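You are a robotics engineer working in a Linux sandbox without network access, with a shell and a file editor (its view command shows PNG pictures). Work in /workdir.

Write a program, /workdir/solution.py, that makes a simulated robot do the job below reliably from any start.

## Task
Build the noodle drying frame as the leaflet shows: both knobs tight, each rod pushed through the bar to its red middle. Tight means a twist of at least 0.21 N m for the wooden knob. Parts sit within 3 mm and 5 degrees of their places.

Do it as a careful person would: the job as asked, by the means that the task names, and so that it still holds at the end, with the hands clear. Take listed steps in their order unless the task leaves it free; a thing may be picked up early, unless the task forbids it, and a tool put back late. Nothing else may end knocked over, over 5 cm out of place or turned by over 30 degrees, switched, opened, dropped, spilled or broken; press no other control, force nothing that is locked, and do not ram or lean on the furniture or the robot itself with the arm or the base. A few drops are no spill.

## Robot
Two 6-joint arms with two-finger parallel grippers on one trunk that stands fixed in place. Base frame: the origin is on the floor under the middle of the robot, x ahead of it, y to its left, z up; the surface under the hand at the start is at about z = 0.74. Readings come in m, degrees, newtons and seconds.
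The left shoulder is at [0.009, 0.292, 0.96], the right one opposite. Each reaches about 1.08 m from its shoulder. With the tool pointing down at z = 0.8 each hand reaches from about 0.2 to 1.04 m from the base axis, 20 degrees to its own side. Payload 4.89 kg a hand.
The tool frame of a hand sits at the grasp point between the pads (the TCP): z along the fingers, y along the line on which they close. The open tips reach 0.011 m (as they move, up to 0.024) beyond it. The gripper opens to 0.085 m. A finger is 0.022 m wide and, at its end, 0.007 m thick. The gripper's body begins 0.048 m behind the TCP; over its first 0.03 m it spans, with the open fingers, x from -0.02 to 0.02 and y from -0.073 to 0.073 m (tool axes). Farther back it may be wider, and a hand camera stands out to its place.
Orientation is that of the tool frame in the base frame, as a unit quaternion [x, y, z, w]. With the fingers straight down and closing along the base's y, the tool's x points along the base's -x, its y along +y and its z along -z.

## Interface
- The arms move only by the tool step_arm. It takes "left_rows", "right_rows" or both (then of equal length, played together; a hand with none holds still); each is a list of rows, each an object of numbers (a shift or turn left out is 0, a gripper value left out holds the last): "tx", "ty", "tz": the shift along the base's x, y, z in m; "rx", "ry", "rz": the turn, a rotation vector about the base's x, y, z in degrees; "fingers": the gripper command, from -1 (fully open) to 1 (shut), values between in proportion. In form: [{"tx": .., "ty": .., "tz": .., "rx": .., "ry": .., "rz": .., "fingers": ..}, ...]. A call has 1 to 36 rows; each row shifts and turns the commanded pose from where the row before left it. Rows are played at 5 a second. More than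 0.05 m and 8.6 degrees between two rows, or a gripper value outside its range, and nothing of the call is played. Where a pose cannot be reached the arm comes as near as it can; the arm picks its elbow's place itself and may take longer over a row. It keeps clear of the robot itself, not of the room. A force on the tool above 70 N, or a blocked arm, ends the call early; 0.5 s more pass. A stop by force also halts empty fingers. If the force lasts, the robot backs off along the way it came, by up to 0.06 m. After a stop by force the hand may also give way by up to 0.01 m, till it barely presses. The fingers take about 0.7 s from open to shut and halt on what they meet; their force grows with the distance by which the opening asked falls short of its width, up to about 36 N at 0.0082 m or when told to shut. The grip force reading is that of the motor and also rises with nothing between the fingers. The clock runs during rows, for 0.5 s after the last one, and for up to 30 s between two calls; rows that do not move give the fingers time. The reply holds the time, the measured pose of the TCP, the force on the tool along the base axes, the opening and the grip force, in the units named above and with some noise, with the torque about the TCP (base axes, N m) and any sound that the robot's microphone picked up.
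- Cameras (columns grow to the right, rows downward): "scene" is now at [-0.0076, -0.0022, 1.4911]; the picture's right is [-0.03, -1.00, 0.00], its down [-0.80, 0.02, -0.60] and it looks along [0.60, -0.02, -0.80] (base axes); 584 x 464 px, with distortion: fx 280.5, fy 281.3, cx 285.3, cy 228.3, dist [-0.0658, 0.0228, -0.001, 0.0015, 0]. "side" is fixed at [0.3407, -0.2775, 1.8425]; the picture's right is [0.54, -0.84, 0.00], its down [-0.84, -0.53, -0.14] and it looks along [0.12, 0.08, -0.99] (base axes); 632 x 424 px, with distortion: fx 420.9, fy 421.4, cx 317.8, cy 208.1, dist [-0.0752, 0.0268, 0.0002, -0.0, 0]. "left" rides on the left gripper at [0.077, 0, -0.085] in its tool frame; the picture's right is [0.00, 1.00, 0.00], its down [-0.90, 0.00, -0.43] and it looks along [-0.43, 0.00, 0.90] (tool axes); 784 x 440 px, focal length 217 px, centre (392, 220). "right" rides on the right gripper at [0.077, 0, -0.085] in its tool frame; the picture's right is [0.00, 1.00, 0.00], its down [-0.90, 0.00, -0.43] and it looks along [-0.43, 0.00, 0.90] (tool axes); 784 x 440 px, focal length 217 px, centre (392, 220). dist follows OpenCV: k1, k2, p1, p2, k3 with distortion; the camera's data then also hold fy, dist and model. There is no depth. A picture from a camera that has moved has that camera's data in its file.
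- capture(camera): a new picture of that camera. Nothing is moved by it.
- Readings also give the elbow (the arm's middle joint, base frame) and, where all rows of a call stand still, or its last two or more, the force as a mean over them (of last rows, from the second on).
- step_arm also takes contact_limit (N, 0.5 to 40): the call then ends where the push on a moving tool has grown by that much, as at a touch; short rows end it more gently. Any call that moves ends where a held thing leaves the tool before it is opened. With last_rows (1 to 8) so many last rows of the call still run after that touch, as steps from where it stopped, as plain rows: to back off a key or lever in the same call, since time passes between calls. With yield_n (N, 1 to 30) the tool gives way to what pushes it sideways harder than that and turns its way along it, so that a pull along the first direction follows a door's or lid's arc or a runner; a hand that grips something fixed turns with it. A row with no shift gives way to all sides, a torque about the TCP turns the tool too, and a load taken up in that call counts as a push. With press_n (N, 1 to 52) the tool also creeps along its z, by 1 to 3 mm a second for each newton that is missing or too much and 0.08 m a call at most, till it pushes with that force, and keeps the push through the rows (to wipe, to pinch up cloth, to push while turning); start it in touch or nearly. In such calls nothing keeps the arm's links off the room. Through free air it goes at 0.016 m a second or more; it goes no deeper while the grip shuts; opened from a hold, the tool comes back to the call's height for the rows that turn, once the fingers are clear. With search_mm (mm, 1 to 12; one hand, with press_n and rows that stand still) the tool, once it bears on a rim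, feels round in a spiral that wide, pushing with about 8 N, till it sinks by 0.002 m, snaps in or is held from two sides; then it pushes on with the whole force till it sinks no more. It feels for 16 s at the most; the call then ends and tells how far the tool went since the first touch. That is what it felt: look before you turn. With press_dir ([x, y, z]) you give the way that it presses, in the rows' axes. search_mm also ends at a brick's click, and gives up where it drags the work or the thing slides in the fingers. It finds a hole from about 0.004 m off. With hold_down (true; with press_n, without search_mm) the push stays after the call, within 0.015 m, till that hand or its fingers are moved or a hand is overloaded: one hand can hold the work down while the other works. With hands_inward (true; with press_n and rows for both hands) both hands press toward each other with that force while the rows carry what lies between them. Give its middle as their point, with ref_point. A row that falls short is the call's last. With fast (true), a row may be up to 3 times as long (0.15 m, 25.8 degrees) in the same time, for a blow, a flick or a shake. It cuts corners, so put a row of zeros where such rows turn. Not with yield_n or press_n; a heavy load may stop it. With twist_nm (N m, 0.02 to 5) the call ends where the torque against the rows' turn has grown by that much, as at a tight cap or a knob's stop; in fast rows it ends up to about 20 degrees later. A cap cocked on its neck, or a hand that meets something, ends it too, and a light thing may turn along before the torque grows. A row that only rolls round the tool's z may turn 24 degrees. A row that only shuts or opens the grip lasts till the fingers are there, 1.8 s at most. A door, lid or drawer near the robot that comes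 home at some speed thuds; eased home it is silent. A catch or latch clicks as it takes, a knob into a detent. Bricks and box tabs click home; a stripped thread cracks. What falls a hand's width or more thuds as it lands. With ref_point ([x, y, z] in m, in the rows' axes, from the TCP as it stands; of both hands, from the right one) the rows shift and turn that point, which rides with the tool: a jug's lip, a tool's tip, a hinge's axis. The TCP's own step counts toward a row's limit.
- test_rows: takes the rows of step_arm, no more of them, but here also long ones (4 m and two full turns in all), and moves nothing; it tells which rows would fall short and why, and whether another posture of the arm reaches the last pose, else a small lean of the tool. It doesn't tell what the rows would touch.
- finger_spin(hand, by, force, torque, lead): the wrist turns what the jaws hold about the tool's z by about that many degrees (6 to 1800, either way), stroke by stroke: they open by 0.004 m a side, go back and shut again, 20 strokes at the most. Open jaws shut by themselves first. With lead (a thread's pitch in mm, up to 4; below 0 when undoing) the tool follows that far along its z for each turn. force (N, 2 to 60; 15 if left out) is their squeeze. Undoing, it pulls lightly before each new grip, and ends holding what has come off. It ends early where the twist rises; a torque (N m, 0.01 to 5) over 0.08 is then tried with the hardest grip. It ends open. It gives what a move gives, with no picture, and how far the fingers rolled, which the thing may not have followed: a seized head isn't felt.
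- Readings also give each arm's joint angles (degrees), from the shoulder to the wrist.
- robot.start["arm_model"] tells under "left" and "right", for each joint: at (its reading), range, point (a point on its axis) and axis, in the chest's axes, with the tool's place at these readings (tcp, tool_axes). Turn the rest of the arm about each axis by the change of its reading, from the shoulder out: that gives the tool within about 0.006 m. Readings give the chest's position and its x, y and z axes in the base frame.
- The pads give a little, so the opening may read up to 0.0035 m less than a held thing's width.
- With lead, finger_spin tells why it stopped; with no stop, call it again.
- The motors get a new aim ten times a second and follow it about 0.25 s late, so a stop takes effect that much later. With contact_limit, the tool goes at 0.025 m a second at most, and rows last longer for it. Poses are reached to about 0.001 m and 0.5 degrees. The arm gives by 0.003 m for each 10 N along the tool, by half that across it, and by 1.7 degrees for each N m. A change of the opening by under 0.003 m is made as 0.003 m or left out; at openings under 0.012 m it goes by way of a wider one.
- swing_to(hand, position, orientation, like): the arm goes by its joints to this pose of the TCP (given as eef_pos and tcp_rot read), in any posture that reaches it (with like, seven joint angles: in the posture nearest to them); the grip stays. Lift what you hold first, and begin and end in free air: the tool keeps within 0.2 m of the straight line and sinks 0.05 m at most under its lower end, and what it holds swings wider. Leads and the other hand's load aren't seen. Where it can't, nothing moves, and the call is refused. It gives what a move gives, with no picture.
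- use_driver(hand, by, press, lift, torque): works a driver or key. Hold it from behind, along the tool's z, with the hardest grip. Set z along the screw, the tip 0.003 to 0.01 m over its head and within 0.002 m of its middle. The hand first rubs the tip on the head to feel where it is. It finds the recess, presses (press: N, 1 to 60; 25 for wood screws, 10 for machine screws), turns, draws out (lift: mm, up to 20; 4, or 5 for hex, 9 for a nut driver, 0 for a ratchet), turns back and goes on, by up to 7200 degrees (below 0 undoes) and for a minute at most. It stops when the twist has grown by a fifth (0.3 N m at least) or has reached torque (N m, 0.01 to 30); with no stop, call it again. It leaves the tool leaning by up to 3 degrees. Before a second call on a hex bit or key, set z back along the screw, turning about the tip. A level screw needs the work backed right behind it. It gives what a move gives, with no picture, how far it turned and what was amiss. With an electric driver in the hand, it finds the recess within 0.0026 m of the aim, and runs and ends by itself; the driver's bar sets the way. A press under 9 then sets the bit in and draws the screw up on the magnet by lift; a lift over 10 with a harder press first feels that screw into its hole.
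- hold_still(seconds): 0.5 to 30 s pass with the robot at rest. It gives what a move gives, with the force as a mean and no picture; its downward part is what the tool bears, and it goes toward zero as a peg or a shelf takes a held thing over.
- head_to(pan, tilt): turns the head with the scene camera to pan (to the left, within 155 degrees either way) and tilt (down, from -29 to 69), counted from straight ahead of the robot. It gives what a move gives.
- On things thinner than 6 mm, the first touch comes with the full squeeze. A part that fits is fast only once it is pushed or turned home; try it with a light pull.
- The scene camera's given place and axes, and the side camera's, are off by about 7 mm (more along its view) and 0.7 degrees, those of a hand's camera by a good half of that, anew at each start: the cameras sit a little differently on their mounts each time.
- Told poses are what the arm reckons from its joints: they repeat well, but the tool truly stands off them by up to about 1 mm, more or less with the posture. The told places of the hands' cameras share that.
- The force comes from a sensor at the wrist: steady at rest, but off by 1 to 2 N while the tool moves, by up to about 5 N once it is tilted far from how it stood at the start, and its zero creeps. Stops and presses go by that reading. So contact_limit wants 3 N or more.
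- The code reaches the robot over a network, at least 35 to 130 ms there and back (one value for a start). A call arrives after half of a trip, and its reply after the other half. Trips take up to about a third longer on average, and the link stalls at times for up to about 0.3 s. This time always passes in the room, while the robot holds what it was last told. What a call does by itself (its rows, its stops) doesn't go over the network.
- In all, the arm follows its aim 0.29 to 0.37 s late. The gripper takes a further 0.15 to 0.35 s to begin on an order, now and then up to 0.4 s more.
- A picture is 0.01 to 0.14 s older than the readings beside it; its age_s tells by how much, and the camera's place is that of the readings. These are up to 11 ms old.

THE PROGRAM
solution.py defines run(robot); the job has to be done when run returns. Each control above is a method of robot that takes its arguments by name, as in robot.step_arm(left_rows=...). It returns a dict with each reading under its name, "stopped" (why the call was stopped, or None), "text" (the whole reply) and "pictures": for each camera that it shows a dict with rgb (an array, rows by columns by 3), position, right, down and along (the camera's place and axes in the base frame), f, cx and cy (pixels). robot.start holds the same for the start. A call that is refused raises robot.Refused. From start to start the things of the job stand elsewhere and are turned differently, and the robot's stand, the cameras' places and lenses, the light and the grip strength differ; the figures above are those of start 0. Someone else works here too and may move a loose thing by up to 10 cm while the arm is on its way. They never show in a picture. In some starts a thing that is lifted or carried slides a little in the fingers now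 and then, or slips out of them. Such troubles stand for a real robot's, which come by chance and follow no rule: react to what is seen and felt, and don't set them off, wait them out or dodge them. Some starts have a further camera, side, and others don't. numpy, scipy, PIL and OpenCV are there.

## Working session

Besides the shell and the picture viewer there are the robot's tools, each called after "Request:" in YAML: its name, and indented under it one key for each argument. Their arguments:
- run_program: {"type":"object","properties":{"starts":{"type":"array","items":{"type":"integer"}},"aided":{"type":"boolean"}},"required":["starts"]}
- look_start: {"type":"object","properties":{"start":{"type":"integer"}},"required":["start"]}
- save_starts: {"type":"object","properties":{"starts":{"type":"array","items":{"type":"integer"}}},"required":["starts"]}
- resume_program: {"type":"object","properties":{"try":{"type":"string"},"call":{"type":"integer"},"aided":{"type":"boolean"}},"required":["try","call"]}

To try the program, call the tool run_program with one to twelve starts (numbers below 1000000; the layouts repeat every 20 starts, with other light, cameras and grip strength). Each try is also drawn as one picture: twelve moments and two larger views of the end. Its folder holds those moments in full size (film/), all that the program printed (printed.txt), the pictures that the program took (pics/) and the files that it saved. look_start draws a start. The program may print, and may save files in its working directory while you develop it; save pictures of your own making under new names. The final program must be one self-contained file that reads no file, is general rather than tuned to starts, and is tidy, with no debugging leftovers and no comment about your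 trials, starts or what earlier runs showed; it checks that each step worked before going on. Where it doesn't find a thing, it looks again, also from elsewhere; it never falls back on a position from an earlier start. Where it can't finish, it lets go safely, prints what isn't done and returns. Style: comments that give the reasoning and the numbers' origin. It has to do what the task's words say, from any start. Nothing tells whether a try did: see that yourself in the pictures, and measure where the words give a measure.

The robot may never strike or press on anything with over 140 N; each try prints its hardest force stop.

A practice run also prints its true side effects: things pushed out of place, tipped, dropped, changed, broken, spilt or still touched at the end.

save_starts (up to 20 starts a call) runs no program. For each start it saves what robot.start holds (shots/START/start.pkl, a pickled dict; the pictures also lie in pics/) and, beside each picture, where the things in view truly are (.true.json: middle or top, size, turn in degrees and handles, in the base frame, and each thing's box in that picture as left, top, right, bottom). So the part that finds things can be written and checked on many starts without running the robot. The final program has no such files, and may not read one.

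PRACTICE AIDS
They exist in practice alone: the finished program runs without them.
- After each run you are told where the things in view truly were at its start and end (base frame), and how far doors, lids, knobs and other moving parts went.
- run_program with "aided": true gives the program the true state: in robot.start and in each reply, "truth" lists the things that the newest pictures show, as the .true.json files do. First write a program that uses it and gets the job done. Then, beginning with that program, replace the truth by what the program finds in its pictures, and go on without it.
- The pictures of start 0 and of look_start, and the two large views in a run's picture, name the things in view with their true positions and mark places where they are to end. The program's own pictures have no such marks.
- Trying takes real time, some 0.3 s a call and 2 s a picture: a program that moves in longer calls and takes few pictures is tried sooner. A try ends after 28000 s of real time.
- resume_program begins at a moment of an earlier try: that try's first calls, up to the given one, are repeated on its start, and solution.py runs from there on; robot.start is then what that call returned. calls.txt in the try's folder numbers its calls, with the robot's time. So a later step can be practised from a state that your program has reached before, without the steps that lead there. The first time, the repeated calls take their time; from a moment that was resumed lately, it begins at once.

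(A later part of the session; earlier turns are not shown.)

```bash
cd /workdir && cat src/c_vision.py
```

```text
# ----------------------------------------------------------------------------------- vision

BINS = 12           # edge directions, over the full circle
UNSEEN = 255
GRAIN = 90.0
# Brightness, red against blue, and green against both. Hue counts more than brightness, so
# that the shadow along a part's foot does not pass for its edge.
CONTRAST = np.array([[0.33, 0.33, 0.33], [0.9, 0, -0.9], [0.4, -0.8, 0.4]], np.float32).T


class View:
    """A picture, where it was taken from, and the parts of the robot that stood in its way."""

    def __init__(self, picture, camera, mount, robot_solids):
        self.camera, self.mount, self.robot = camera, mount, robot_solids
        self.told = pose(picture['position'], aim(picture['along'], picture['down']))
        self.slack = Thing(T=pose())        # the arm stands a little off its told pose
        self.halo = 0.0                     # pixels by which blur widens every outline
        self.focal = np.array([picture['f'], picture.get('fy', picture['f'])])
        self.centre = np.array([picture['cx'], picture['cy']]) - 0.5
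        rgb = np.ascontiguousarray(picture['rgb'][..., :3])
        if picture.get('dist') is not None:
            lens = np.vstack([np.column_stack([np.diag(self.focal), self.centre]), Z])
            rgb = cv2.undistort(rgb, lens, np.array(picture['dist'], float))
        self.rgb = cv2.GaussianBlur(rgb.astype(np.float32), (0, 0), 0.6)
        self.size = np.array(rgb.shape[1::-1])
        self.edges = self.find_edges()

    def find_edges(self):
        """Edge pixels as (column, row, direction in bins, whether from warm to cold, strength).

        Ratios of colours depend neither on the exposure nor, across an edge, on the cast. The
        kit's woods are all warmer than the board and the table.
        """
        log = np.log(cv2.GaussianBlur(self.rgb, (0, 0), 0.6) + 20)
        dx, dy = (cv2.Sobel(log, -1, *order, scale=125) for order in ((1, 0), (0, 1)))
        channel = (dx ** 2 + dy ** 2).argmax(-1)[..., None]
        dx, dy = (np.take_along_axis(d, channel, -1)[..., 0] for d in (dx, dy))
        rows, columns = np.nonzero(cv2.Canny(dx.astype(np.int16), dy.astype(np.int16),
                                             22, 38, L2gradient=True))
        warm = cv2.GaussianBlur(log @ np.float32([1.5, -1, -0.5]), (0, 0), 1.0)
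        gradient = np.column_stack([dx[rows, columns], dy[rows, columns]])
        normal = unit(gradient)
        slope = dot(normal, np.column_stack([cv2.Sobel(warm, -1, *order, scale=1 / 8)[rows, columns]
                                             for order in ((1, 0), (0, 1))]))
        normal *= np.where(slope > 0, -1, 1)[:, None]
        direction = np.arctan2(normal[:, 1], normal[:, 0]) * BINS / (2 * np.pi)
        return columns, rows, direction, np.abs(slope) > 0.014, norm(gradient)

    @property
    def eye(self):
        return self.told @ self.mount.pose @ self.slack.pose

    def pixels(self, local):
        """Pixels of points that are given in the camera's frame."""
        return local[..., :2] / np.maximum(local[..., 2:], 1e-3) * self.focal + self.centre

    def inside(self, pixels, border=3):
        return np.all((pixels > border) & (pixels < self.size - 1 - border), -1)

    def colour(self, pixels):
        grid = pixels.astype(np.float32)
        return cv2.remap(self.rgb, grid[..., 0], grid[..., 1], cv2.INTER_CUBIC,
                         borderMode=cv2.BORDER_REPLICATE)

    def silhouette(self, solids):
        mask, back = np.zeros(self.size[::-1], np.uint8), inv(self.eye)
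        for solid in solids:
            corners = carry(back, solid.corners)
            front, rear = corners[corners[:, 2] > 0.01], corners[corners[:, 2] <= 0.01][:, None]
            if len(front) and solid.distance(self.eye[:3, 3]) > 0.012:
                cuts = rear + (front - rear) * (0.01 - rear[..., 2:]) / (front - rear)[..., 2:]
                outline = self.pixels(np.vstack([front, cuts.reshape(-1, 3)]))
                cv2.fillConvexPoly(mask, cv2.convexHull(outline.round().astype(np.int32)), 1)
        return mask

    def hidden(self, points, solids):
        """Which points lie behind the robot or behind one of the solids."""
        eye, hidden, both = self.eye[:3, 3], np.zeros(len(points), bool), solids + self.robot
        low, high = np.array([(solid.low, solid.high) for solid in both]).swapaxes(0, 1)
        middles = (low + high) / 2 - eye
        # A line has to meet the ball round a solid to meet the solid.
        near = dot(middles, middles) - (unit(points - eye) @ middles.T) ** 2 < \
            dot(high - low, high - low) / 4
        for k in np.flatnonzero(near.any(0)):
            which = near[:, k] & ~hidden
            if which.any() and (k < len(solids) or both[k].distance(eye) > 0.012):
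                hidden[which] = both[k].hides(eye, points[which],
                                              -0.0004 if k < len(solids) else 0.0005)
        return hidden

    def predict(self, thing, solids):
        """The thing's edge samples that should show: (index, pixel, normal, on the outline)."""
        shape, T = thing.shape, inv(self.eye) @ thing.pose
        eye = inv(T)[:3, 3]
        outline, seen = shape.seen(eye)
        local = carry(T, shape.points)
        # The two edges of a face that is seen nearly edge on blur into one.
        slant = np.min([np.where(f > 0, f, 1) for f in shape.facing(eye)], 0) / norm(local)
        seen &= ~shape.sharp | (slant * 0.025 * self.focal[0] / norm(local) > 2.5)
        seen &= (local[:, 2] > 0.02) & self.inside(self.pixels(local))
        seen &= norm(np.cross(shape.along, unit(shape.points - eye))) > 0.15
        index = np.flatnonzero(seen)
        index = index[~self.hidden(carry(thing.pose, shape.points[index]), solids)]
        pixels, normals = self.edge_normals(local[index], shape.along[index] @ T[:3, :3].T,
                                            (shape.n1 + shape.n2)[index] @ T[:3, :3].T)
        return index, pixels, normals, outline[index]

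    def edge_normals(self, local, along, outward):
        plane = np.cross(local, along)
        plane *= np.sign(dot(plane, outward) + 1e-12)[:, None]
        return self.pixels(local), unit(plane[:, :2])

    def match(self, pixels, normals, reach):
        """Offset of the likeliest edge along each normal, and its clearness from 0 to 1."""
        steps = np.arange(-reach - 1, reach + 1.1, 0.5)
        colours = self.colour(pixels[:, None] + steps[:, None] * normals[:, None])
        slope = norm((colours[:, 2:] - colours[:, :-2]) @ CONTRAST)
        contrast = slope / (norm(colours[:, 1:-1]) + 35)
        peak = (slope[:, 1:-1] >= slope[:, :-2]) & (slope[:, 1:-1] > slope[:, 2:])
        merit = peak * np.minimum(contrast[:, 1:-1], 0.12) * np.exp(-(steps[2:-2] / reach) ** 2)
        best, row = merit.argmax(1), np.arange(len(pixels))
        a, b, c = (slope[row, best + k] for k in range(3))
        between = np.clip((a - c) / np.minimum(a - 2 * b + c, -1e-6) / 2, -0.5, 0.5)
        clear = (contrast[row, best + 1] / 0.025) ** 4 * peak[row, best]
        return steps[best + 2] + between / 2, clear / (1 + clear)

    def chart(self, known):
        """The edges that no known thing explains: (their warm pixels, distance maps).

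        There is a map for each direction from warm to cold, and one for each direction of any
        edge. They hold quarters of a pixel.
        """
        solids = solids_of(known)
        covered = self.silhouette(self.robot + solids_of(t for t in known if t.kind == 'leaflet'))
        explained = np.zeros_like(covered)
        for thing in known:
            _, pixels, normals, _ = self.predict(thing, solids)
            half = normals[:, ::-1] * [1, -1] * (6 if thing.kind == 'board' else 3)
            cv2.polylines(explained, np.stack([pixels - half, pixels + half], 1).round()
                          .astype(np.int32), False, 1, 3)
        covered = cv2.dilate(covered, np.ones((5, 5), np.uint8))
        columns, rows, direction, warm, strength = self.edges
        # The grain of the known wooden things is fainter than the edge of a part on them.
        wood = self.silhouette(solids_of(t for t in known if t.kind != 'board'))[rows, columns]
        new = ((covered | explained)[rows, columns] == 0) & (strength > GRAIN * wood)
        maps = []
        for k in range(BINS + BINS // 2):
            period = BINS if k < BINS else BINS // 2
            off = np.abs((direction - k + period / 2) % period - period / 2)
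            chosen = new & (off < 0.85) & (warm | (k >= BINS))
            blank = np.ones_like(covered)
            blank[rows[chosen], columns[chosen]] = 0
            quarters = np.minimum(4 * cv2.distanceTransform(blank, cv2.DIST_L2, 3), UNSEEN - 1)
            maps.append(np.where(covered, UNSEEN, quarters).astype(np.uint8))
        heading = direction * 2 * np.pi / BINS
        seeds = np.column_stack([columns, rows, np.cos(heading), np.sin(heading)])[new & warm]
        return (seeds[:, :2], seeds[:, 2:]), np.array(maps)

    def rate(self, thing, poses, maps, blur, stride):
        """How much of the thing's edges each pose lays on edges of the picture."""
        shape, T = thing.shape, (inv(self.eye) @ poses).astype(np.float32)
        outline, seen = shape.seen(inv(T)[:, :3, 3], stride)
        which, index = np.nonzero(seen)
        R = T[which, :3, :3]
        local, along, outward = (np.einsum('nij,nj->ni', R, v[::stride].astype(np.float32)[index])
                                 for v in (shape.points, shape.along, shape.n1 + shape.n2))
        local += T[which, :3, 3]
        pixels, normals = self.edge_normals(local, along, outward)
        keep = self.inside(pixels) & (local[:, 2] > 0.02)
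        which, index, (u, v) = which[keep], index[keep], np.rint(pixels[keep]).astype(int).T
        direction = np.rint(np.arctan2(normals[keep, 1], normals[keep, 0]) * BINS / (2 * np.pi))
        direction = direction.astype(int)
        worth = np.exp(-0.5 * (np.arange(256) / 4 / blur) ** 2) - 0.25
        worth[UNSEEN] = 0
        plain = worth[maps[BINS + direction % (BINS // 2), v, u]]
        wooden = outline[which, index] & (thing.kind != 'leaflet')
        signed = np.where(wooden, worth[maps[direction % BINS, v, u]], plain)
        return np.bincount(which, plain + signed, len(poses)) * stride / 2


def breed(thing, views, maps, poses, vary, blurs):
    """Keep the best poses and vary them by less and less; returns poses, the best first."""
    for k, blur in enumerate(blurs):
        if k:
            scale = blur / blurs[0] * RNG.uniform(0.1, 1, (500, 1))
            poses = np.concatenate([poses, vary(poses[RNG.integers(0, len(poses), 500)], scale)])
        stride = 1 + len(thing.shape.points) // (120 if k == 0 else 300)
        marks = sum(view.rate(thing, poses, m, blur, stride) for view, m in zip(views, maps))
        poses = poses[np.argsort(-marks)[:500]]
        # An early favourite is often a partial match, so a pose drops back for each better
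        # one that is much like it.
        alike = (norm(poses[:, None, :3, 3] - poses[:, :3, 3]) < 0.02) & \
            (poses[:, :3, 2] @ poses[:, :3, 2].T > 0.9)
        poses = poses[np.argsort(np.arange(len(poses)) + 60 * np.tril(alike, -1).sum(1))[:24]]
    return poses


def belief(shift, spin, axes=np.eye(3)):
    """The information matrix of a pose that is known to `shift` and `spin` along some axes."""
    both = np.kron(np.eye(2), axes)
    sigma = np.concatenate([np.broadcast_to(shift, 3), np.broadcast_to(spin, 3)])
    return both @ np.diag(sigma ** -2.0) @ both.T


def fit(views, things, beliefs, solids, reaches=(3, 2, 1.5)):
    """Least squares of edge offsets over the poses in `beliefs` ({thing: information}).

    Those may be things in view, camera mounts and the views' slacks. `solids()` tells what
    can hide an edge. Each thing gets `match`, the share of its visible edges that the
    pictures bear out, and `shown`, how many samples that is of.
    """
    free = {thing: 6 * k for k, thing in enumerate(beliefs)}
    anchors = {thing: thing.pose if thing.anchor is None else thing.anchor for thing in free}
    size = 6 * len(free) + len(views)
    prior = np.diag(np.full(size, 0.3 ** -2))           # a halo is about 0.3 px
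    for thing, k in free.items():
        prior[k:k + 6, k:k + 6] = beliefs[thing]
    for reach in reaches:
        blocks, obstacles = [], solids()
        for (v, view), thing in itertools.product(enumerate(views), things):
            index, pixels, normals, outline = view.predict(thing, obstacles)
            if not len(index):
                continue
            offset, clear = view.match(pixels, normals, reach)
            points = carry(thing.pose, thing.shape.points[index])
            local = carry(inv(view.eye), points)
            pull = normals * view.focal / local[:, 2:]
            pull = np.column_stack([pull, -dot(pull, local[:, :2]) / local[:, 2]])
            J = np.zeros((len(index), size))
            J[:, 6 * len(free) + v] = outline
            for body in (view.mount, view.slack):
                if body in free:
                    J[:, free[body]:][:, :6] = -np.hstack([pull, np.radians(np.cross(local, pull))])
            if thing in free:
                pull = pull @ view.eye[:3, :3].T
                J[:, free[thing]:][:, :6] = np.hstack(
                    [pull, np.radians(np.cross(points - thing.pose[:3, 3], pull))])
            blocks.append((J, offset - view.halo * outline, clear,
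                           np.full(len(index), things.index(thing))))
        if not blocks:
            blocks = [(np.zeros((0, size)), np.zeros(0), np.zeros(0), np.zeros(0, int))]
        J, offset, clear, owner = map(np.concatenate, zip(*blocks))
        gone = np.concatenate([change(anchors[t], t.pose) for t in free] +
                              [[view.halo for view in views]])
        step = np.zeros(size)
        for scale in (reach / 2, reach / 3, reach / 4):
            # Neighbouring samples err together, so each counts as good to one pixel only.
            weight = clear / (1 + ((offset - J @ step) / scale) ** 2) ** 2
            information = J.T @ (J * weight[:, None]) + prior
            step = np.linalg.solve(information, J.T @ (weight * offset) - prior @ gone)
        for thing, k in free.items():
            thing.pose = changed(thing.pose, step[k:k + 6])
        for view, more in zip(views, step[6 * len(free):]):
            view.halo += more
    borne_out = clear * (np.abs(offset - J @ step) < 0.9)
    for k, thing in enumerate(things):
        thing.shown = np.sum(owner == k)
        thing.match = borne_out[owner == k].sum() / max(thing.shown, 1)


def slacks(views):
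    """The task puts the tool within about 1 mm of its told pose."""
    return {view.slack: belief(0.0005, 0.06) for view in views}


def resting(thing):
    """A thing that lies may be anywhere and turned any way, but at its height and level."""
    return belief([0.02, 0.02, 0.002], [8, 8, 8] if thing.kind == 'knob' else [2, 2, 10])


def on_table(points):
    return (points[:, 0] > 0.18) & (points[:, 0] < 1.1) & (np.abs(points[:, 1]) < 0.9)


def guesses(thing, views, seeds, ground, middle, radius, count=6000):
    """Resting poses that each lay a point of the thing's outline on a warm edge pixel."""
    if thing.kind == 'leaflet':     # no wood, but it stands at the back and faces the robot
        places = RNG.uniform([0.6, -0.7, 0], [1.1, 0.7, 0], (count, 3))
        return ground.settle(thing.shape, pose(places) @ turn(Z, RNG.normal(0, 15, count)))
    rows = []
    for view, (pixels, normals) in zip(views, seeds):
        rays, beside = (np.column_stack([(p - view.centre) / view.focal, np.ones(len(p))])
                        @ view.eye[:3, :3].T for p in (pixels, pixels + normals[:, ::-1] * [-1, 1]))
        eye = np.tile(view.eye[:3, 3], (len(rays), 1))
        hits = eye + rays * (ground.table_z - eye[:, 2:]) / np.minimum(rays[:, 2:], -0.01)
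        useful = (rays[:, 2] < -0.2) & (norm(hits[:, :2] - middle) < radius) & on_table(hits)
        rows.append(np.hstack([eye, rays, np.cross(beside, rays) * [1, 1, 0]])[useful])
    rows = np.vstack(rows)
    if not len(rows):
        return np.zeros((0, 4, 4))
    eye, ray, outward = np.split(rows[RNG.integers(0, len(rows), count)], 3, 1)
    shape, rests = thing.shape, np.array(RESTS[thing.kind])
    poses = rests[RNG.integers(0, len(rests), count)]
    index = RNG.choice(np.flatnonzero(~shape.mark), count)
    normal = dot(poses[:, :3, :3], unit(shape.n1 + shape.n2)[index, None]) * [1, 1, 0]
    poses = turn(Z, angle(normal, outward, Z) + RNG.normal(0, 3, count)) @ poses
    spot = dot(poses[:, :3, :3], shape.points[index, None])
    poses[:, 2, 3] = ground.table_z + BOARD_THICK - carry(poses, shape.corners)[..., 2].min(1)
    for _ in range(2):
        level = (poses[:, 2, 3] + spot[:, 2])[:, None]
        poses[:, :3, 3] = eye + ray * (level - eye[:, 2:]) / ray[:, 2:] - spot
        poses = ground.settle(shape, poses)
    return poses[(norm(normal) > 0.3) & on_table(poses[:, :3, 3])]


def search(thing, views, known, ground, near=None, radius=np.inf):
    """Put a thing where it best explains the edges that the known things leave over."""
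    seeds, maps = zip(*[view.chart(known) for view in views])
    size = np.ptp(thing.shape.corners, axis=0)
    poses = guesses(thing, views, seeds, ground, 0 if near is None else near[:2, 3], radius)
    if near is not None:
        poses = np.concatenate([near[None], poses])
    if not len(poses):
        thing.match = thing.shown = 0
        return

    def vary(parents, scale):
        step = RNG.normal(size=(len(parents), 6)) * scale
        if thing.kind == 'knob':        # it may lean on anything, and looks much the same any way
            return changed(parents, step * [0.006, 0.006, 0.005, 70, 70, 70])
        step *= [0.01, 0.01, 0, 0, 0, 6]
        lengthwise = parents[:, :3, size.argmax()] * [1, 1, 0]
        step[:, :3] += lengthwise * RNG.normal(size=scale.shape) * scale * size.max() / 6
        if thing.kind == 'post':        # it may have been taken end for end, or on the wrong side
            other = np.array([pose([0, 0, -0.018]) @ turn(X, 180), turn(Z, 90)] + 10 * [pose()])
            parents = parents @ other[RNG.integers(0, len(other), len(parents))]
        return ground.settle(thing.shape, changed(parents, step))

    tried = []
    for T in breed(thing, views, maps, poses, vary, (7, 5, 4, 3, 2, 1.5)):
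        if len(tried) < (6 if thing.kind == 'knob' else 3) and all(
                norm(T[:3, 3] - t[:3, 3]) > 0.005 or angle(T[:3, 2], t[:3, 2]) > 30
                for *_, t in tried):
            thing.pose = T
            fit(views, [thing], {thing: resting(thing)}, lambda: solids_of(known + [thing]))
            mark = sum(view.rate(thing, thing.pose[None], m, 1.2, 1)[0]
                       for view, m in zip(views, maps))
            tried.append((mark, thing.match, thing.shown, thing.pose))
    thing.mark, thing.match, thing.shown, thing.pose = max(tried, key=lambda t: t[0])


def track(thing, views, known, pivot, spread):
    """Put a thing where it fits best near its pose, give or take `spread` about a pivot pose."""
    maps = [view.chart(known)[1] for view in views]

    def vary(parents, scale):
        step = RNG.normal(size=(len(parents), 6)) * spread * scale
        return pivot @ changed(pose(), step) @ inv(pivot) @ parents

    poses = vary(np.tile(thing.pose, (2000, 1, 1)), np.linspace(0, 1.6, 2000)[:, None])
    thing.pose = breed(thing, views, maps, poses, lambda parents, scale: vary(parents, scale / 2),
                       (4, 3, 2, 1.5, 1.2))[0]


def register(view, base):
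    """Turn and shift a view, as far as its mount may be off, until it shows the base in place."""
    copy = Thing('base', base.pose)
    track(copy, [view], [], view.eye, np.repeat([0.005, 0.6], 3))
    fit([view], [copy], {copy: belief(0.005, 1.0)}, copy.solids)
    view.slack.pose = inv(view.told @ view.mount.pose) @ base.pose @ inv(copy.pose) @ view.eye
    return copy.match
```

```bash
cd /workdir && cat src/d_motion.py src/e_scene.py
```

```text
# ----------------------------------------------------------------------------------- motion

MARGIN = 0.02       # kept in transit: the arm cuts corners, and a load may slide in the fingers
FAR = 0.03          # wider gaps than this are all alike
TOUCH = 5           # newtons that count as a touch; the sensor is off by 1 to 2 N while moving
# Degrees of each joint that move the hand by about 15 mm: the step for checking a path.
JOINT_STEP = np.array([1.2, 1.2, 1.6, 3, 3, 5])


class Trouble(Exception):
    """A step has not worked; the job takes stock and has another go."""


def gaps(points, solids, radius=0.0):
    """For each set in a stack of points (or balls), its least distance from the solids."""
    least = np.full(len(points), FAR)
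    low, high = points.min(1) - FAR - np.max(radius), points.max(1) + FAR + np.max(radius)
    for solid in solids:
        rows = np.all((low < solid.high) & (high > solid.low), -1)
        if rows.any():
            least[rows] = np.minimum(least[rows], (solid.distance(points[rows]) - radius).min(1))
    return least


def paced(poses, speed=1.0):
    """The rows along a run of poses, speeding up and slowing down over three rows.

    At full speed a row is 0.04 m or 7.5 degrees, a little under what step_arm allows.
    """
    steps = change(poses[:-1], poses[1:])
    sizes = np.maximum(norm(steps[:, :3]) / 0.04, norm(steps[:, 3:]) / 7.5) / speed
    way = np.concatenate([[0], np.cumsum(sizes + 1e-9)])
    k = np.arange(int(way[-1]) + 3)
    share = np.cumsum(np.minimum(np.minimum(k, k[::-1]) + 1, 3))
    at = np.interp(share / share[-1] * way[-1], way, np.arange(len(poses)))
    index = np.minimum(at.astype(int), len(steps) - 1)
    return changed(poses[index], steps[index] * (at - index)[:, None])


class Rig:
    """The robot in its room: readings, pictures, and moves that keep clear of what is known."""

    def __init__(self, robot):
        self.robot, self.state = robot, dict(robot.start)
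        self.arms = {hand: Arm(robot.start, hand) for hand in HANDS}
        self.mounts = {camera: Thing(T=pose()) for camera in (*HANDS, 'scene')}
        self.things, self.room = [], []

    def tcp(self, hand):
        return pose(self.state[hand + '_eef_pos'],
                    Rotation.from_quat(self.state[hand + '_tcp_rot']).as_matrix())

    def width(self, hand):
        return min(self.state[hand + '_gripper_width'], JAW)

    def load(self, hand):
        return next((thing for thing in self.things if thing.hand == hand), None)

    def call(self, control, **arguments):
        """Work a control, keep the readings, and notice if a hand has lost its load."""
        reply = getattr(self.robot, control)(**arguments)
        self.state.update(reply)
        for hand in HANDS:
            thing = self.load(hand)
            if thing:
                thing.pose = self.tcp(hand) @ thing.in_hand
                # The thinnest part, a rod, reads 9.6 mm between the pads.
                if 'left the tool' in (reply['stopped'] or '') or self.width(hand) < 0.005:
                    thing.lose()
                    raise Trouble(f'the {thing.kind} has slipped out of the fingers')
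        return reply

    def force(self, hand):
        """Force and torque on the tool at rest, where the sensor is steady."""
        self.call('hold_still', seconds=0.6)
        return np.concatenate([self.state[hand + key] for key in ('_contact_force',
                                                                  '_wrist_torque')])

    def picture(self, camera):
        picture = self.call('capture', camera=camera)['pictures'][camera]
        return View(picture, camera, self.mounts[camera],
                    [s for hand in HANDS for s in self.body(hand)])

    def body(self, hand):
        return self.arms[hand].solids(self.tcp(hand), self.width(hand))

    def jaws(self, hand, width):
        self.call('step_arm', **{hand + '_rows': [{'fingers': 1 - 2 * min(width, JAW) / JAW}]})

    def play(self, hand, poses, **options):
        """Move through the poses, a row each; tells whether a touch has ended the move.

        Rows count from the measured pose, so that errors do not add up. A last row of zeros
        lets the arm come to rest before the next picture.
        """
        for k in range(0, len(poses), 35):
            run = np.concatenate([self.tcp(hand)[None], poses[k:k + 35]])
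            rows = [dict(zip(('tx', 'ty', 'tz', 'rx', 'ry', 'rz'), step.tolist()))
                    for step in change(run[:-1], run[1:])]
            reply = self.call('step_arm', **{hand + '_rows': rows + [{}]}, **options)
            if reply['stopped'] and options:
                return True
            if reply['stopped'] or 'out of reach' in reply['text']:
                raise Trouble(f'the {hand} arm did not get there: {reply["stopped"] or "no reach"}')
        return False

    def glide(self, hand, goal, speed=0.5):
        self.play(hand, paced(np.array([self.tcp(hand), goal]), speed))

    def feel(self, hand, goal, limit=TOUCH):
        """Go straight on until there or until a touch; short rows make the stop gentle."""
        start = self.tcp(hand)
        way = change(start, goal)
        count = 1 + int(max(norm(way[:3]) / 0.004, norm(way[3:]) / 2))
        return self.play(hand, changed(start, way * np.linspace(0, 1, count + 1)[1:, None]),
                         contact_limit=limit)

    def obstacles(self, hand, ignore=()):
        """What a hand has to keep clear of; `ignore` may name things and the other hand."""
        things = [t for t in self.things if t.hand != hand and t not in ignore]
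        other = [] if OTHER[hand] in ignore else self.arms[OTHER[hand]].guard(
            self.tcp(OTHER[hand]), self.width(OTHER[hand]))
        return self.room + solids_of(things) + other

    def clearance(self, hand, poses, solids, width=None):
        """The least gap at each tool pose, below zero if the arm cannot take it.

        With no width given it is for the hand as it is, with its load.
        """
        arm, thing = self.arms[hand], self.load(hand)
        points = gripper(self.width(hand) if width is None else width).points
        if thing and width is None:
            points = np.vstack([points, carry(thing.in_hand, thing.shape.points[::3])])
        q, spare = arm.solve(poses)
        points, balls = carry(poses, points), arm.balls(q)
        # The links are modelled more roughly than the gripper, so they get a centimetre more.
        free = norm(arm.ball_place - arm.points[0]) > 0.25
        inner = arm.ball_link < 4
        folded = norm(points[:, ::12, None] - balls[:, None, inner]) - arm.ball_radius[inner]
        least = np.min([gaps(points, solids), folded.min((1, 2)),
                        gaps(balls[:, free], solids, arm.ball_radius[free] + 0.01)], 0)
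        return np.where(spare > 2, least, -1)

    def route(self, hand, goal):
        """Runs of poses that lead to the goal, each straight in the joints' angles.

        It is the shortest way through a handful of poses above and behind both ends. Links of
        that net are only checked once a shortest way would use them.
        """
        arm, solids = self.arms[hand], self.obstacles(hand)
        ends = np.array([self.tcp(hand), goal])
        at_ends = self.clearance(hand, ends, solids)

        def clear(poses):
            # An end may lie in a tight spot; the full margin is only due some way from it.
            away = change(ends[:, None], poses)
            away = norm(away[..., :3]) + 0.002 * norm(away[..., 3:])
            due = at_ends[:, None] - 0.0015 + 0.4 * np.maximum(away - 0.04, 0)
            return self.clearance(hand, poses, solids) > np.minimum(due.min(0), MARGIN).clip(-0.1)

        nodes = np.array([shifted(T, up * Z - back * T[:3, 2] - near * X) for T in ends
                          for up, back, near in ((0.06, 0, 0), (0.14, 0, 0), (0.28, 0, 0),
                                                 (0, 0.07, 0), (0.1, 0.1, 0), (0.1, 0, 0.12))])
        for more in (0, 40, 120) if at_ends[1] > 0 else ():
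            q = arm.solve(ends)[0]
            extra = arm.tcp(q[0] + RNG.uniform(0, 1, (more, 1)) * (q[1] - q[0])
                            + RNG.normal(0, 12, (more, 6)))
            net = np.concatenate([nodes, shifted(extra, RNG.uniform(0, 0.25, (more, 1)) * Z)])
            net = np.concatenate([ends, net[clear(net)]])
            q = arm.solve(net)[0]
            sizes = np.abs((q[:, None] - q) / JOINT_STEP)
            cost, runs = norm(sizes) + 6, {}
            for _ in range(150):
                before = dijkstra(cost, indices=1, return_predecessors=True)[1]
                if before[0] < 0:
                    break
                path = [0]
                while path[-1] != 1:
                    path.append(before[path[-1]])
                for a, b in zip(path, path[1:]):
                    if (a, b) not in runs:
                        run = arm.tcp(np.linspace(q[a], q[b], 2 + int(sizes[a, b].max())))
                        run[[0, -1]] = net[[a, b]]
                        if not (clear(run[::5]).all() and clear(run).all()):
                            cost[a, b] = cost[b, a] = np.inf
                            break
                        runs[a, b] = run
                else:
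                    return [runs[link] for link in zip(path, path[1:])]
        raise Trouble(f'no clear way for the {hand} arm')

    def travel(self, hand, goal):
        way = change(self.tcp(hand), goal)
        if norm(way[:3]) > 0.002 or norm(way[3:]) > 1:
            self.play(hand, np.concatenate([paced(run) for run in self.route(hand, goal)]))

    def watch(self, hand, target, wishes, upright=False, also=()):
        """Point a hand's camera at a target from about one of the wished offsets.

        Tells whether there was such a place, with a free line of sight and clear of the solids
        in `also` too.
        """
        if not self.load(hand) and self.width(hand) < 0.07:
            self.jaws(hand, JAW)        # out of the picture's middle
        wishes, count = np.atleast_2d(wishes), 1500
        stray = RNG.normal(size=(count, 3)) * np.linspace(0, 0.12, count)[:, None]
        eyes = target + wishes[RNG.integers(0, len(wishes), count)] + stray
        # Upside down, the camera has the gripper above it and can get close to the table.
        roll = RNG.uniform(-180, 180, count) * RNG.uniform(0, 1, count)
        tools = pose(eyes, aim(target - eyes, Z)) @ turn(Z, roll + 180 * upright) @ inv(CAMERA)
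        arm, solids = self.arms[hand], self.obstacles(hand) + list(also)
        q, spare = arm.solve(tools)
        cost = (norm(stray) / 0.02 + np.abs(roll) / 60
                + norm(q - arm.solve(self.tcp(hand))[0]) / 150)
        usable = (spare > 8) & (norm(eyes - target) > 0.12)
        for solid in solids:
            if solid.distance(target) > 0.012:
                usable &= ~solid.hides(target, eyes, 0.005)
        order = np.flatnonzero(usable)[np.argsort(cost[usable])]
        for batch in np.split(order, range(30, len(order), 30))[:20] if len(order) else ():
            for tool in tools[batch[self.clearance(hand, tools[batch], solids) > MARGIN]][:2]:
                try:
                    runs = self.route(hand, tool)
                except Trouble:
                    continue
                self.play(hand, np.concatenate([paced(run) for run in runs]))
                return True
        return False

# -------------------------------------------------------------------------------- the table

SIDE = {'left': np.array([1, 1, 1]), 'right': np.array([1, -1, 1])}
# Where the left camera looks, from the base's middle, and from where; the right one mirrors it.
# The headings differ, and the last view is taken upright with the hand laid far over, so that
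# no error of the mount can pass for a shift of the things.
SURVEY = [([0.03, 0.17, 0], [-0.19, 0.05, 0.27]), ([0.08, 0.12, 0], [0.03, -0.16, 0.29]),
          ([0.06, 0.20, 0], [0.0, 0.20, 0.28]), ([0.03, 0.08, 0], [-0.06, 0.17, 0.24])]
OUTSKIRTS = [([0.28, 0.25, 0], [-0.10, 0.05, 0.33]), ([0.05, 0.50, 0], [-0.10, -0.08, 0.30]),
             ([-0.12, 0.20, 0], [0.0, 0.10, 0.32]), ([0.15, 0.0, 0], [0.10, 0.20, 0.30]),
             ([0.0, 0.0, 0], [-0.22, 0.03, 0.14])]
GOOD = 0.7          # share of its edges that a thing must show; chance fits reach about 0.5


class Bench(Rig):
    """What the robot knows of the table: it finds the parts and keeps track of them."""

    def __init__(self, robot):
        super().__init__(robot)
        self.base, self.board, self.leaflet = map(Thing, ('base', 'board', 'leaflet'))
        self.parts = [Thing(kind) for kind in ['bar'] + 2 * ['post'] + 6 * ['rod'] + 2 * ['knob']]
        self.things = [self.base, self.board, self.leaflet] + self.parts
        self.table_z = TABLE_Z

    def known(self, *but):
        return [thing for thing in self.things if thing.pose is not None and thing not in but]

    def lying(self):
        return [part for part in self.parts if not part.site and not part.hand]

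    def ground(self, *but):
        return Ground(self.table_z, [t for t in self.known(*but) if not t.hand])

    def spot(self, offset):
        """A point at an offset from the base's middle, along the robot's axes."""
        return self.base.pose[:3, 3] + offset

    def park(self, hand):
        """Beside the board, above all that stands on the table and out of the other's way."""
        self.travel(hand, pose([0.5, self.spot(0.47 * SIDE[hand])[1], 1.1], aim(-Z, Y)))

    def find_base(self):
        """Find the base before any arm moves, with whichever camera shows it."""
        pan, tilt = self.state['head pan, tilt']
        for camera, glance in [('scene', 0), ('left', 0), ('right', 0), ('scene', 20),
                               ('scene', -20)]:
            if glance:
                self.call('head_to', pan=pan + glance, tilt=tilt)
            if self.seek(self.base, [self.picture(camera)], Ground(TABLE_Z + BOARD_THICK, [])):
                self.base.pose = self.base.pose @ turn(Z, 0 if self.base.pose[0, 0] > 0 else 180)
                return
        raise Trouble('the base is nowhere to be seen')

    def furnish(self):
        """Boxes for the room, as the pictures show it round the board."""
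        x, y, _ = self.base.pose[:3, 3]
        boxes = [((0.1, 2), 2, (0, self.table_z)),                  # table
                 ((-0.5, 0.165), 0.7, (0, 0.8)),                    # the robot's own stand
                 ((-0.2, -0.02), 0.05, (0.8, 1.7))]                 # its neck
        for side in (1, -1):
            boxes += [((0.1, 2), (y + side * 0.78, side * 2), (0, 2)),          # walls
                      ((x + 0.3, 2), (y + side * 0.55, side * 2), (0, 1.4))]    # plant pots
        if self.leaflet.pose is None:
            boxes.append(((x + 0.22, 2), 2, (0, 1.02)))             # wherever it may stand
        self.room = [Solid(box(*ranges)) for ranges in boxes]

    def survey(self):
        """Calibrate both hand cameras on the base and the board, then find the parts."""
        self.find_base()
        self.furnish()
        for hand in HANDS:
            self.glide(hand, shifted(self.tcp(hand), max(1.1 - self.tcp(hand)[2, 3], 0) * Z))
        views = []
        for hand in HANDS[::-1]:
            for k, (target, offset) in enumerate(SURVEY, 1):
                if self.watch(hand, self.spot(target * SIDE[hand]), offset * SIDE[hand],
                              upright=k == len(SURVEY)):
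                    views.append(self.picture(hand))
            self.park(hand)
        self.calibrate(views, self.picture('scene'))

    def calibrate(self, views, overview):
        views = [view for view in views if register(view, self.base) > 0.5]
        if {view.camera for view in views} != set(HANDS):
            raise Trouble('the hand cameras do not show the base')
        # The task's errors of the mounts; the base and the board lie level.
        level = belief([0.02, 0.02, 0.005], [0.3, 0.3, 3])
        beliefs = {self.mounts[hand]: belief(0.004, 0.4) for hand in HANDS}
        beliefs.update({self.base: level, **slacks(views)})
        fit(views, [self.base], beliefs, self.base.solids)
        self.board.pose = self.base.pose @ BOARD_ON_BASE
        beliefs[self.board] = level
        fit(views, [self.base, self.board], beliefs, lambda: solids_of(self.known()), (5, 3, 2))
        self.table_z = self.board.pose[2, 3] - BOARD_THICK / 2
        register(overview, self.base)
        for _ in range(3):
            if self.leaflet.pose is None:
                self.seek(self.leaflet, [overview], Ground(self.table_z, []))
        self.furnish()
        for part in self.parts:
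            self.seek(part, views, self.ground())
        beliefs.update({part: resting(part) for part in self.parts if part.pose is not None})
        fit(views, self.known(self.leaflet), beliefs, lambda: solids_of(self.known()), (2, 1.5))

    def seek(self, thing, views, ground, radius=np.inf):
        """Search the views for a thing; it counts as lost unless they bear it out well."""
        others = self.known(thing)
        thing.anchor = None
        search(thing, views, others, ground, thing.last, radius)
        if thing.match < GOOD or thing.shown < len(thing.shape.points) / 20 or gaps(
                carry(thing.pose, thing.shape.points)[None], solids_of(others))[0] < -0.004:
            thing.pose = None
        return thing.pose is not None

    def examine(self, part, close):
        """Look from one side after another at the place where a part was, until it shows.

        From close by, the way that a knob lies is plain. From farther off, the pictures also
        cover where a part may have been moved or have rolled to.
        """
        part.last = part.last if part.pose is None else part.pose
        target = np.append(part.last[:2, 3], self.table_z + 0.03)
        hand = 'left' if target[1] > self.spot(0)[1] - 0.03 else 'right'
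        self.park(OTHER[hand])
        offset, views = np.array([-0.105, 0, 0.09] if close else [-0.13, 0, 0.24]), []
        for heading in (10, -80, 100, 170):
            if self.watch(hand, target, carry(turn(Z, heading * SIDE[hand][1]), offset[None])):
                views.append(self.picture(hand))
                if len(views) > 1 and self.seek(part, views[-2:], self.ground(part),
                                                0.06 if close else 0.4):
                    return True
        part.pose = None
        return False

    def hunt(self, part):
        """Look all over the table for a part."""
        part.last = None
        for hand in HANDS:
            self.park(OTHER[hand])
            views = []
            for target, offset in SURVEY[:3] + OUTSKIRTS:
                if self.watch(hand, self.spot(target * SIDE[hand]), offset * SIDE[hand]):
                    views.append(self.picture(hand))
                    if len(views) > 1 and self.seek(part, views[-2:], self.ground()):
                        return True
        return False

    def doubt(self, thing):
        """A frame, and how far along and about its axes a thing may be from its anchor."""
        frame = pose(thing.pose[:3, 3])
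        if thing.hand:          # flat between the pads, where it can slide and swivel
            frame, spread = self.tcp(thing.hand), [0.005, 0.0004, 0.005, 0.4, 6, 0.4]
            thing.anchor = frame @ thing.gripped
        elif thing.site:        # any distance along its way in, and with the frame's play
            spread = {'rod': [0.008, 0.001, 0.001, 1, 1, 1], 'knob': [0.001, 0.001, 0.003, 1, 1, 1]
                      }.get(thing.kind, [0.002, 0.001, 0.001, 0.7, 0.7, 1.5])
            thing.anchor = thing.site.nearest(thing.pose)
        elif thing is self.base:
            spread = [0.001, 0.001, 0.0002, 0.02, 0.02, 0.2]
        else:
            spread = [0.004, 0.004, 0.001, 1, 1, 3]
        return frame, np.array(spread)

    def look(self, hands, *focus):
        """Take pictures and bring the poses up to date; what is no longer there is lost.

        The things in focus are searched for round their poses. The others must lie within a
        few pixels, and they tie the pictures to the table.
        """
        views = [self.picture(hand) for hand in hands]
        things, beliefs = self.known(self.leaflet), slacks(views)
        for thing in things:
            if thing in focus or thing.site or thing is self.base:
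                frame, spread = self.doubt(thing)
                beliefs[thing] = belief(spread[:3], spread[3:], frame[:3, :3])
                if thing in focus:
                    track(thing, views, self.known(thing), frame, spread)
        fit(views, things, beliefs, lambda: solids_of(self.known()))
        gone = [t for t in things if t.shown > len(t.shape.points) / 12 and t.match < 0.35]
        for part in self.parts:
            if part.hand:
                part.in_hand = inv(self.tcp(part.hand)) @ part.pose
            elif part in gone:
                part.lose()
        return gone
```

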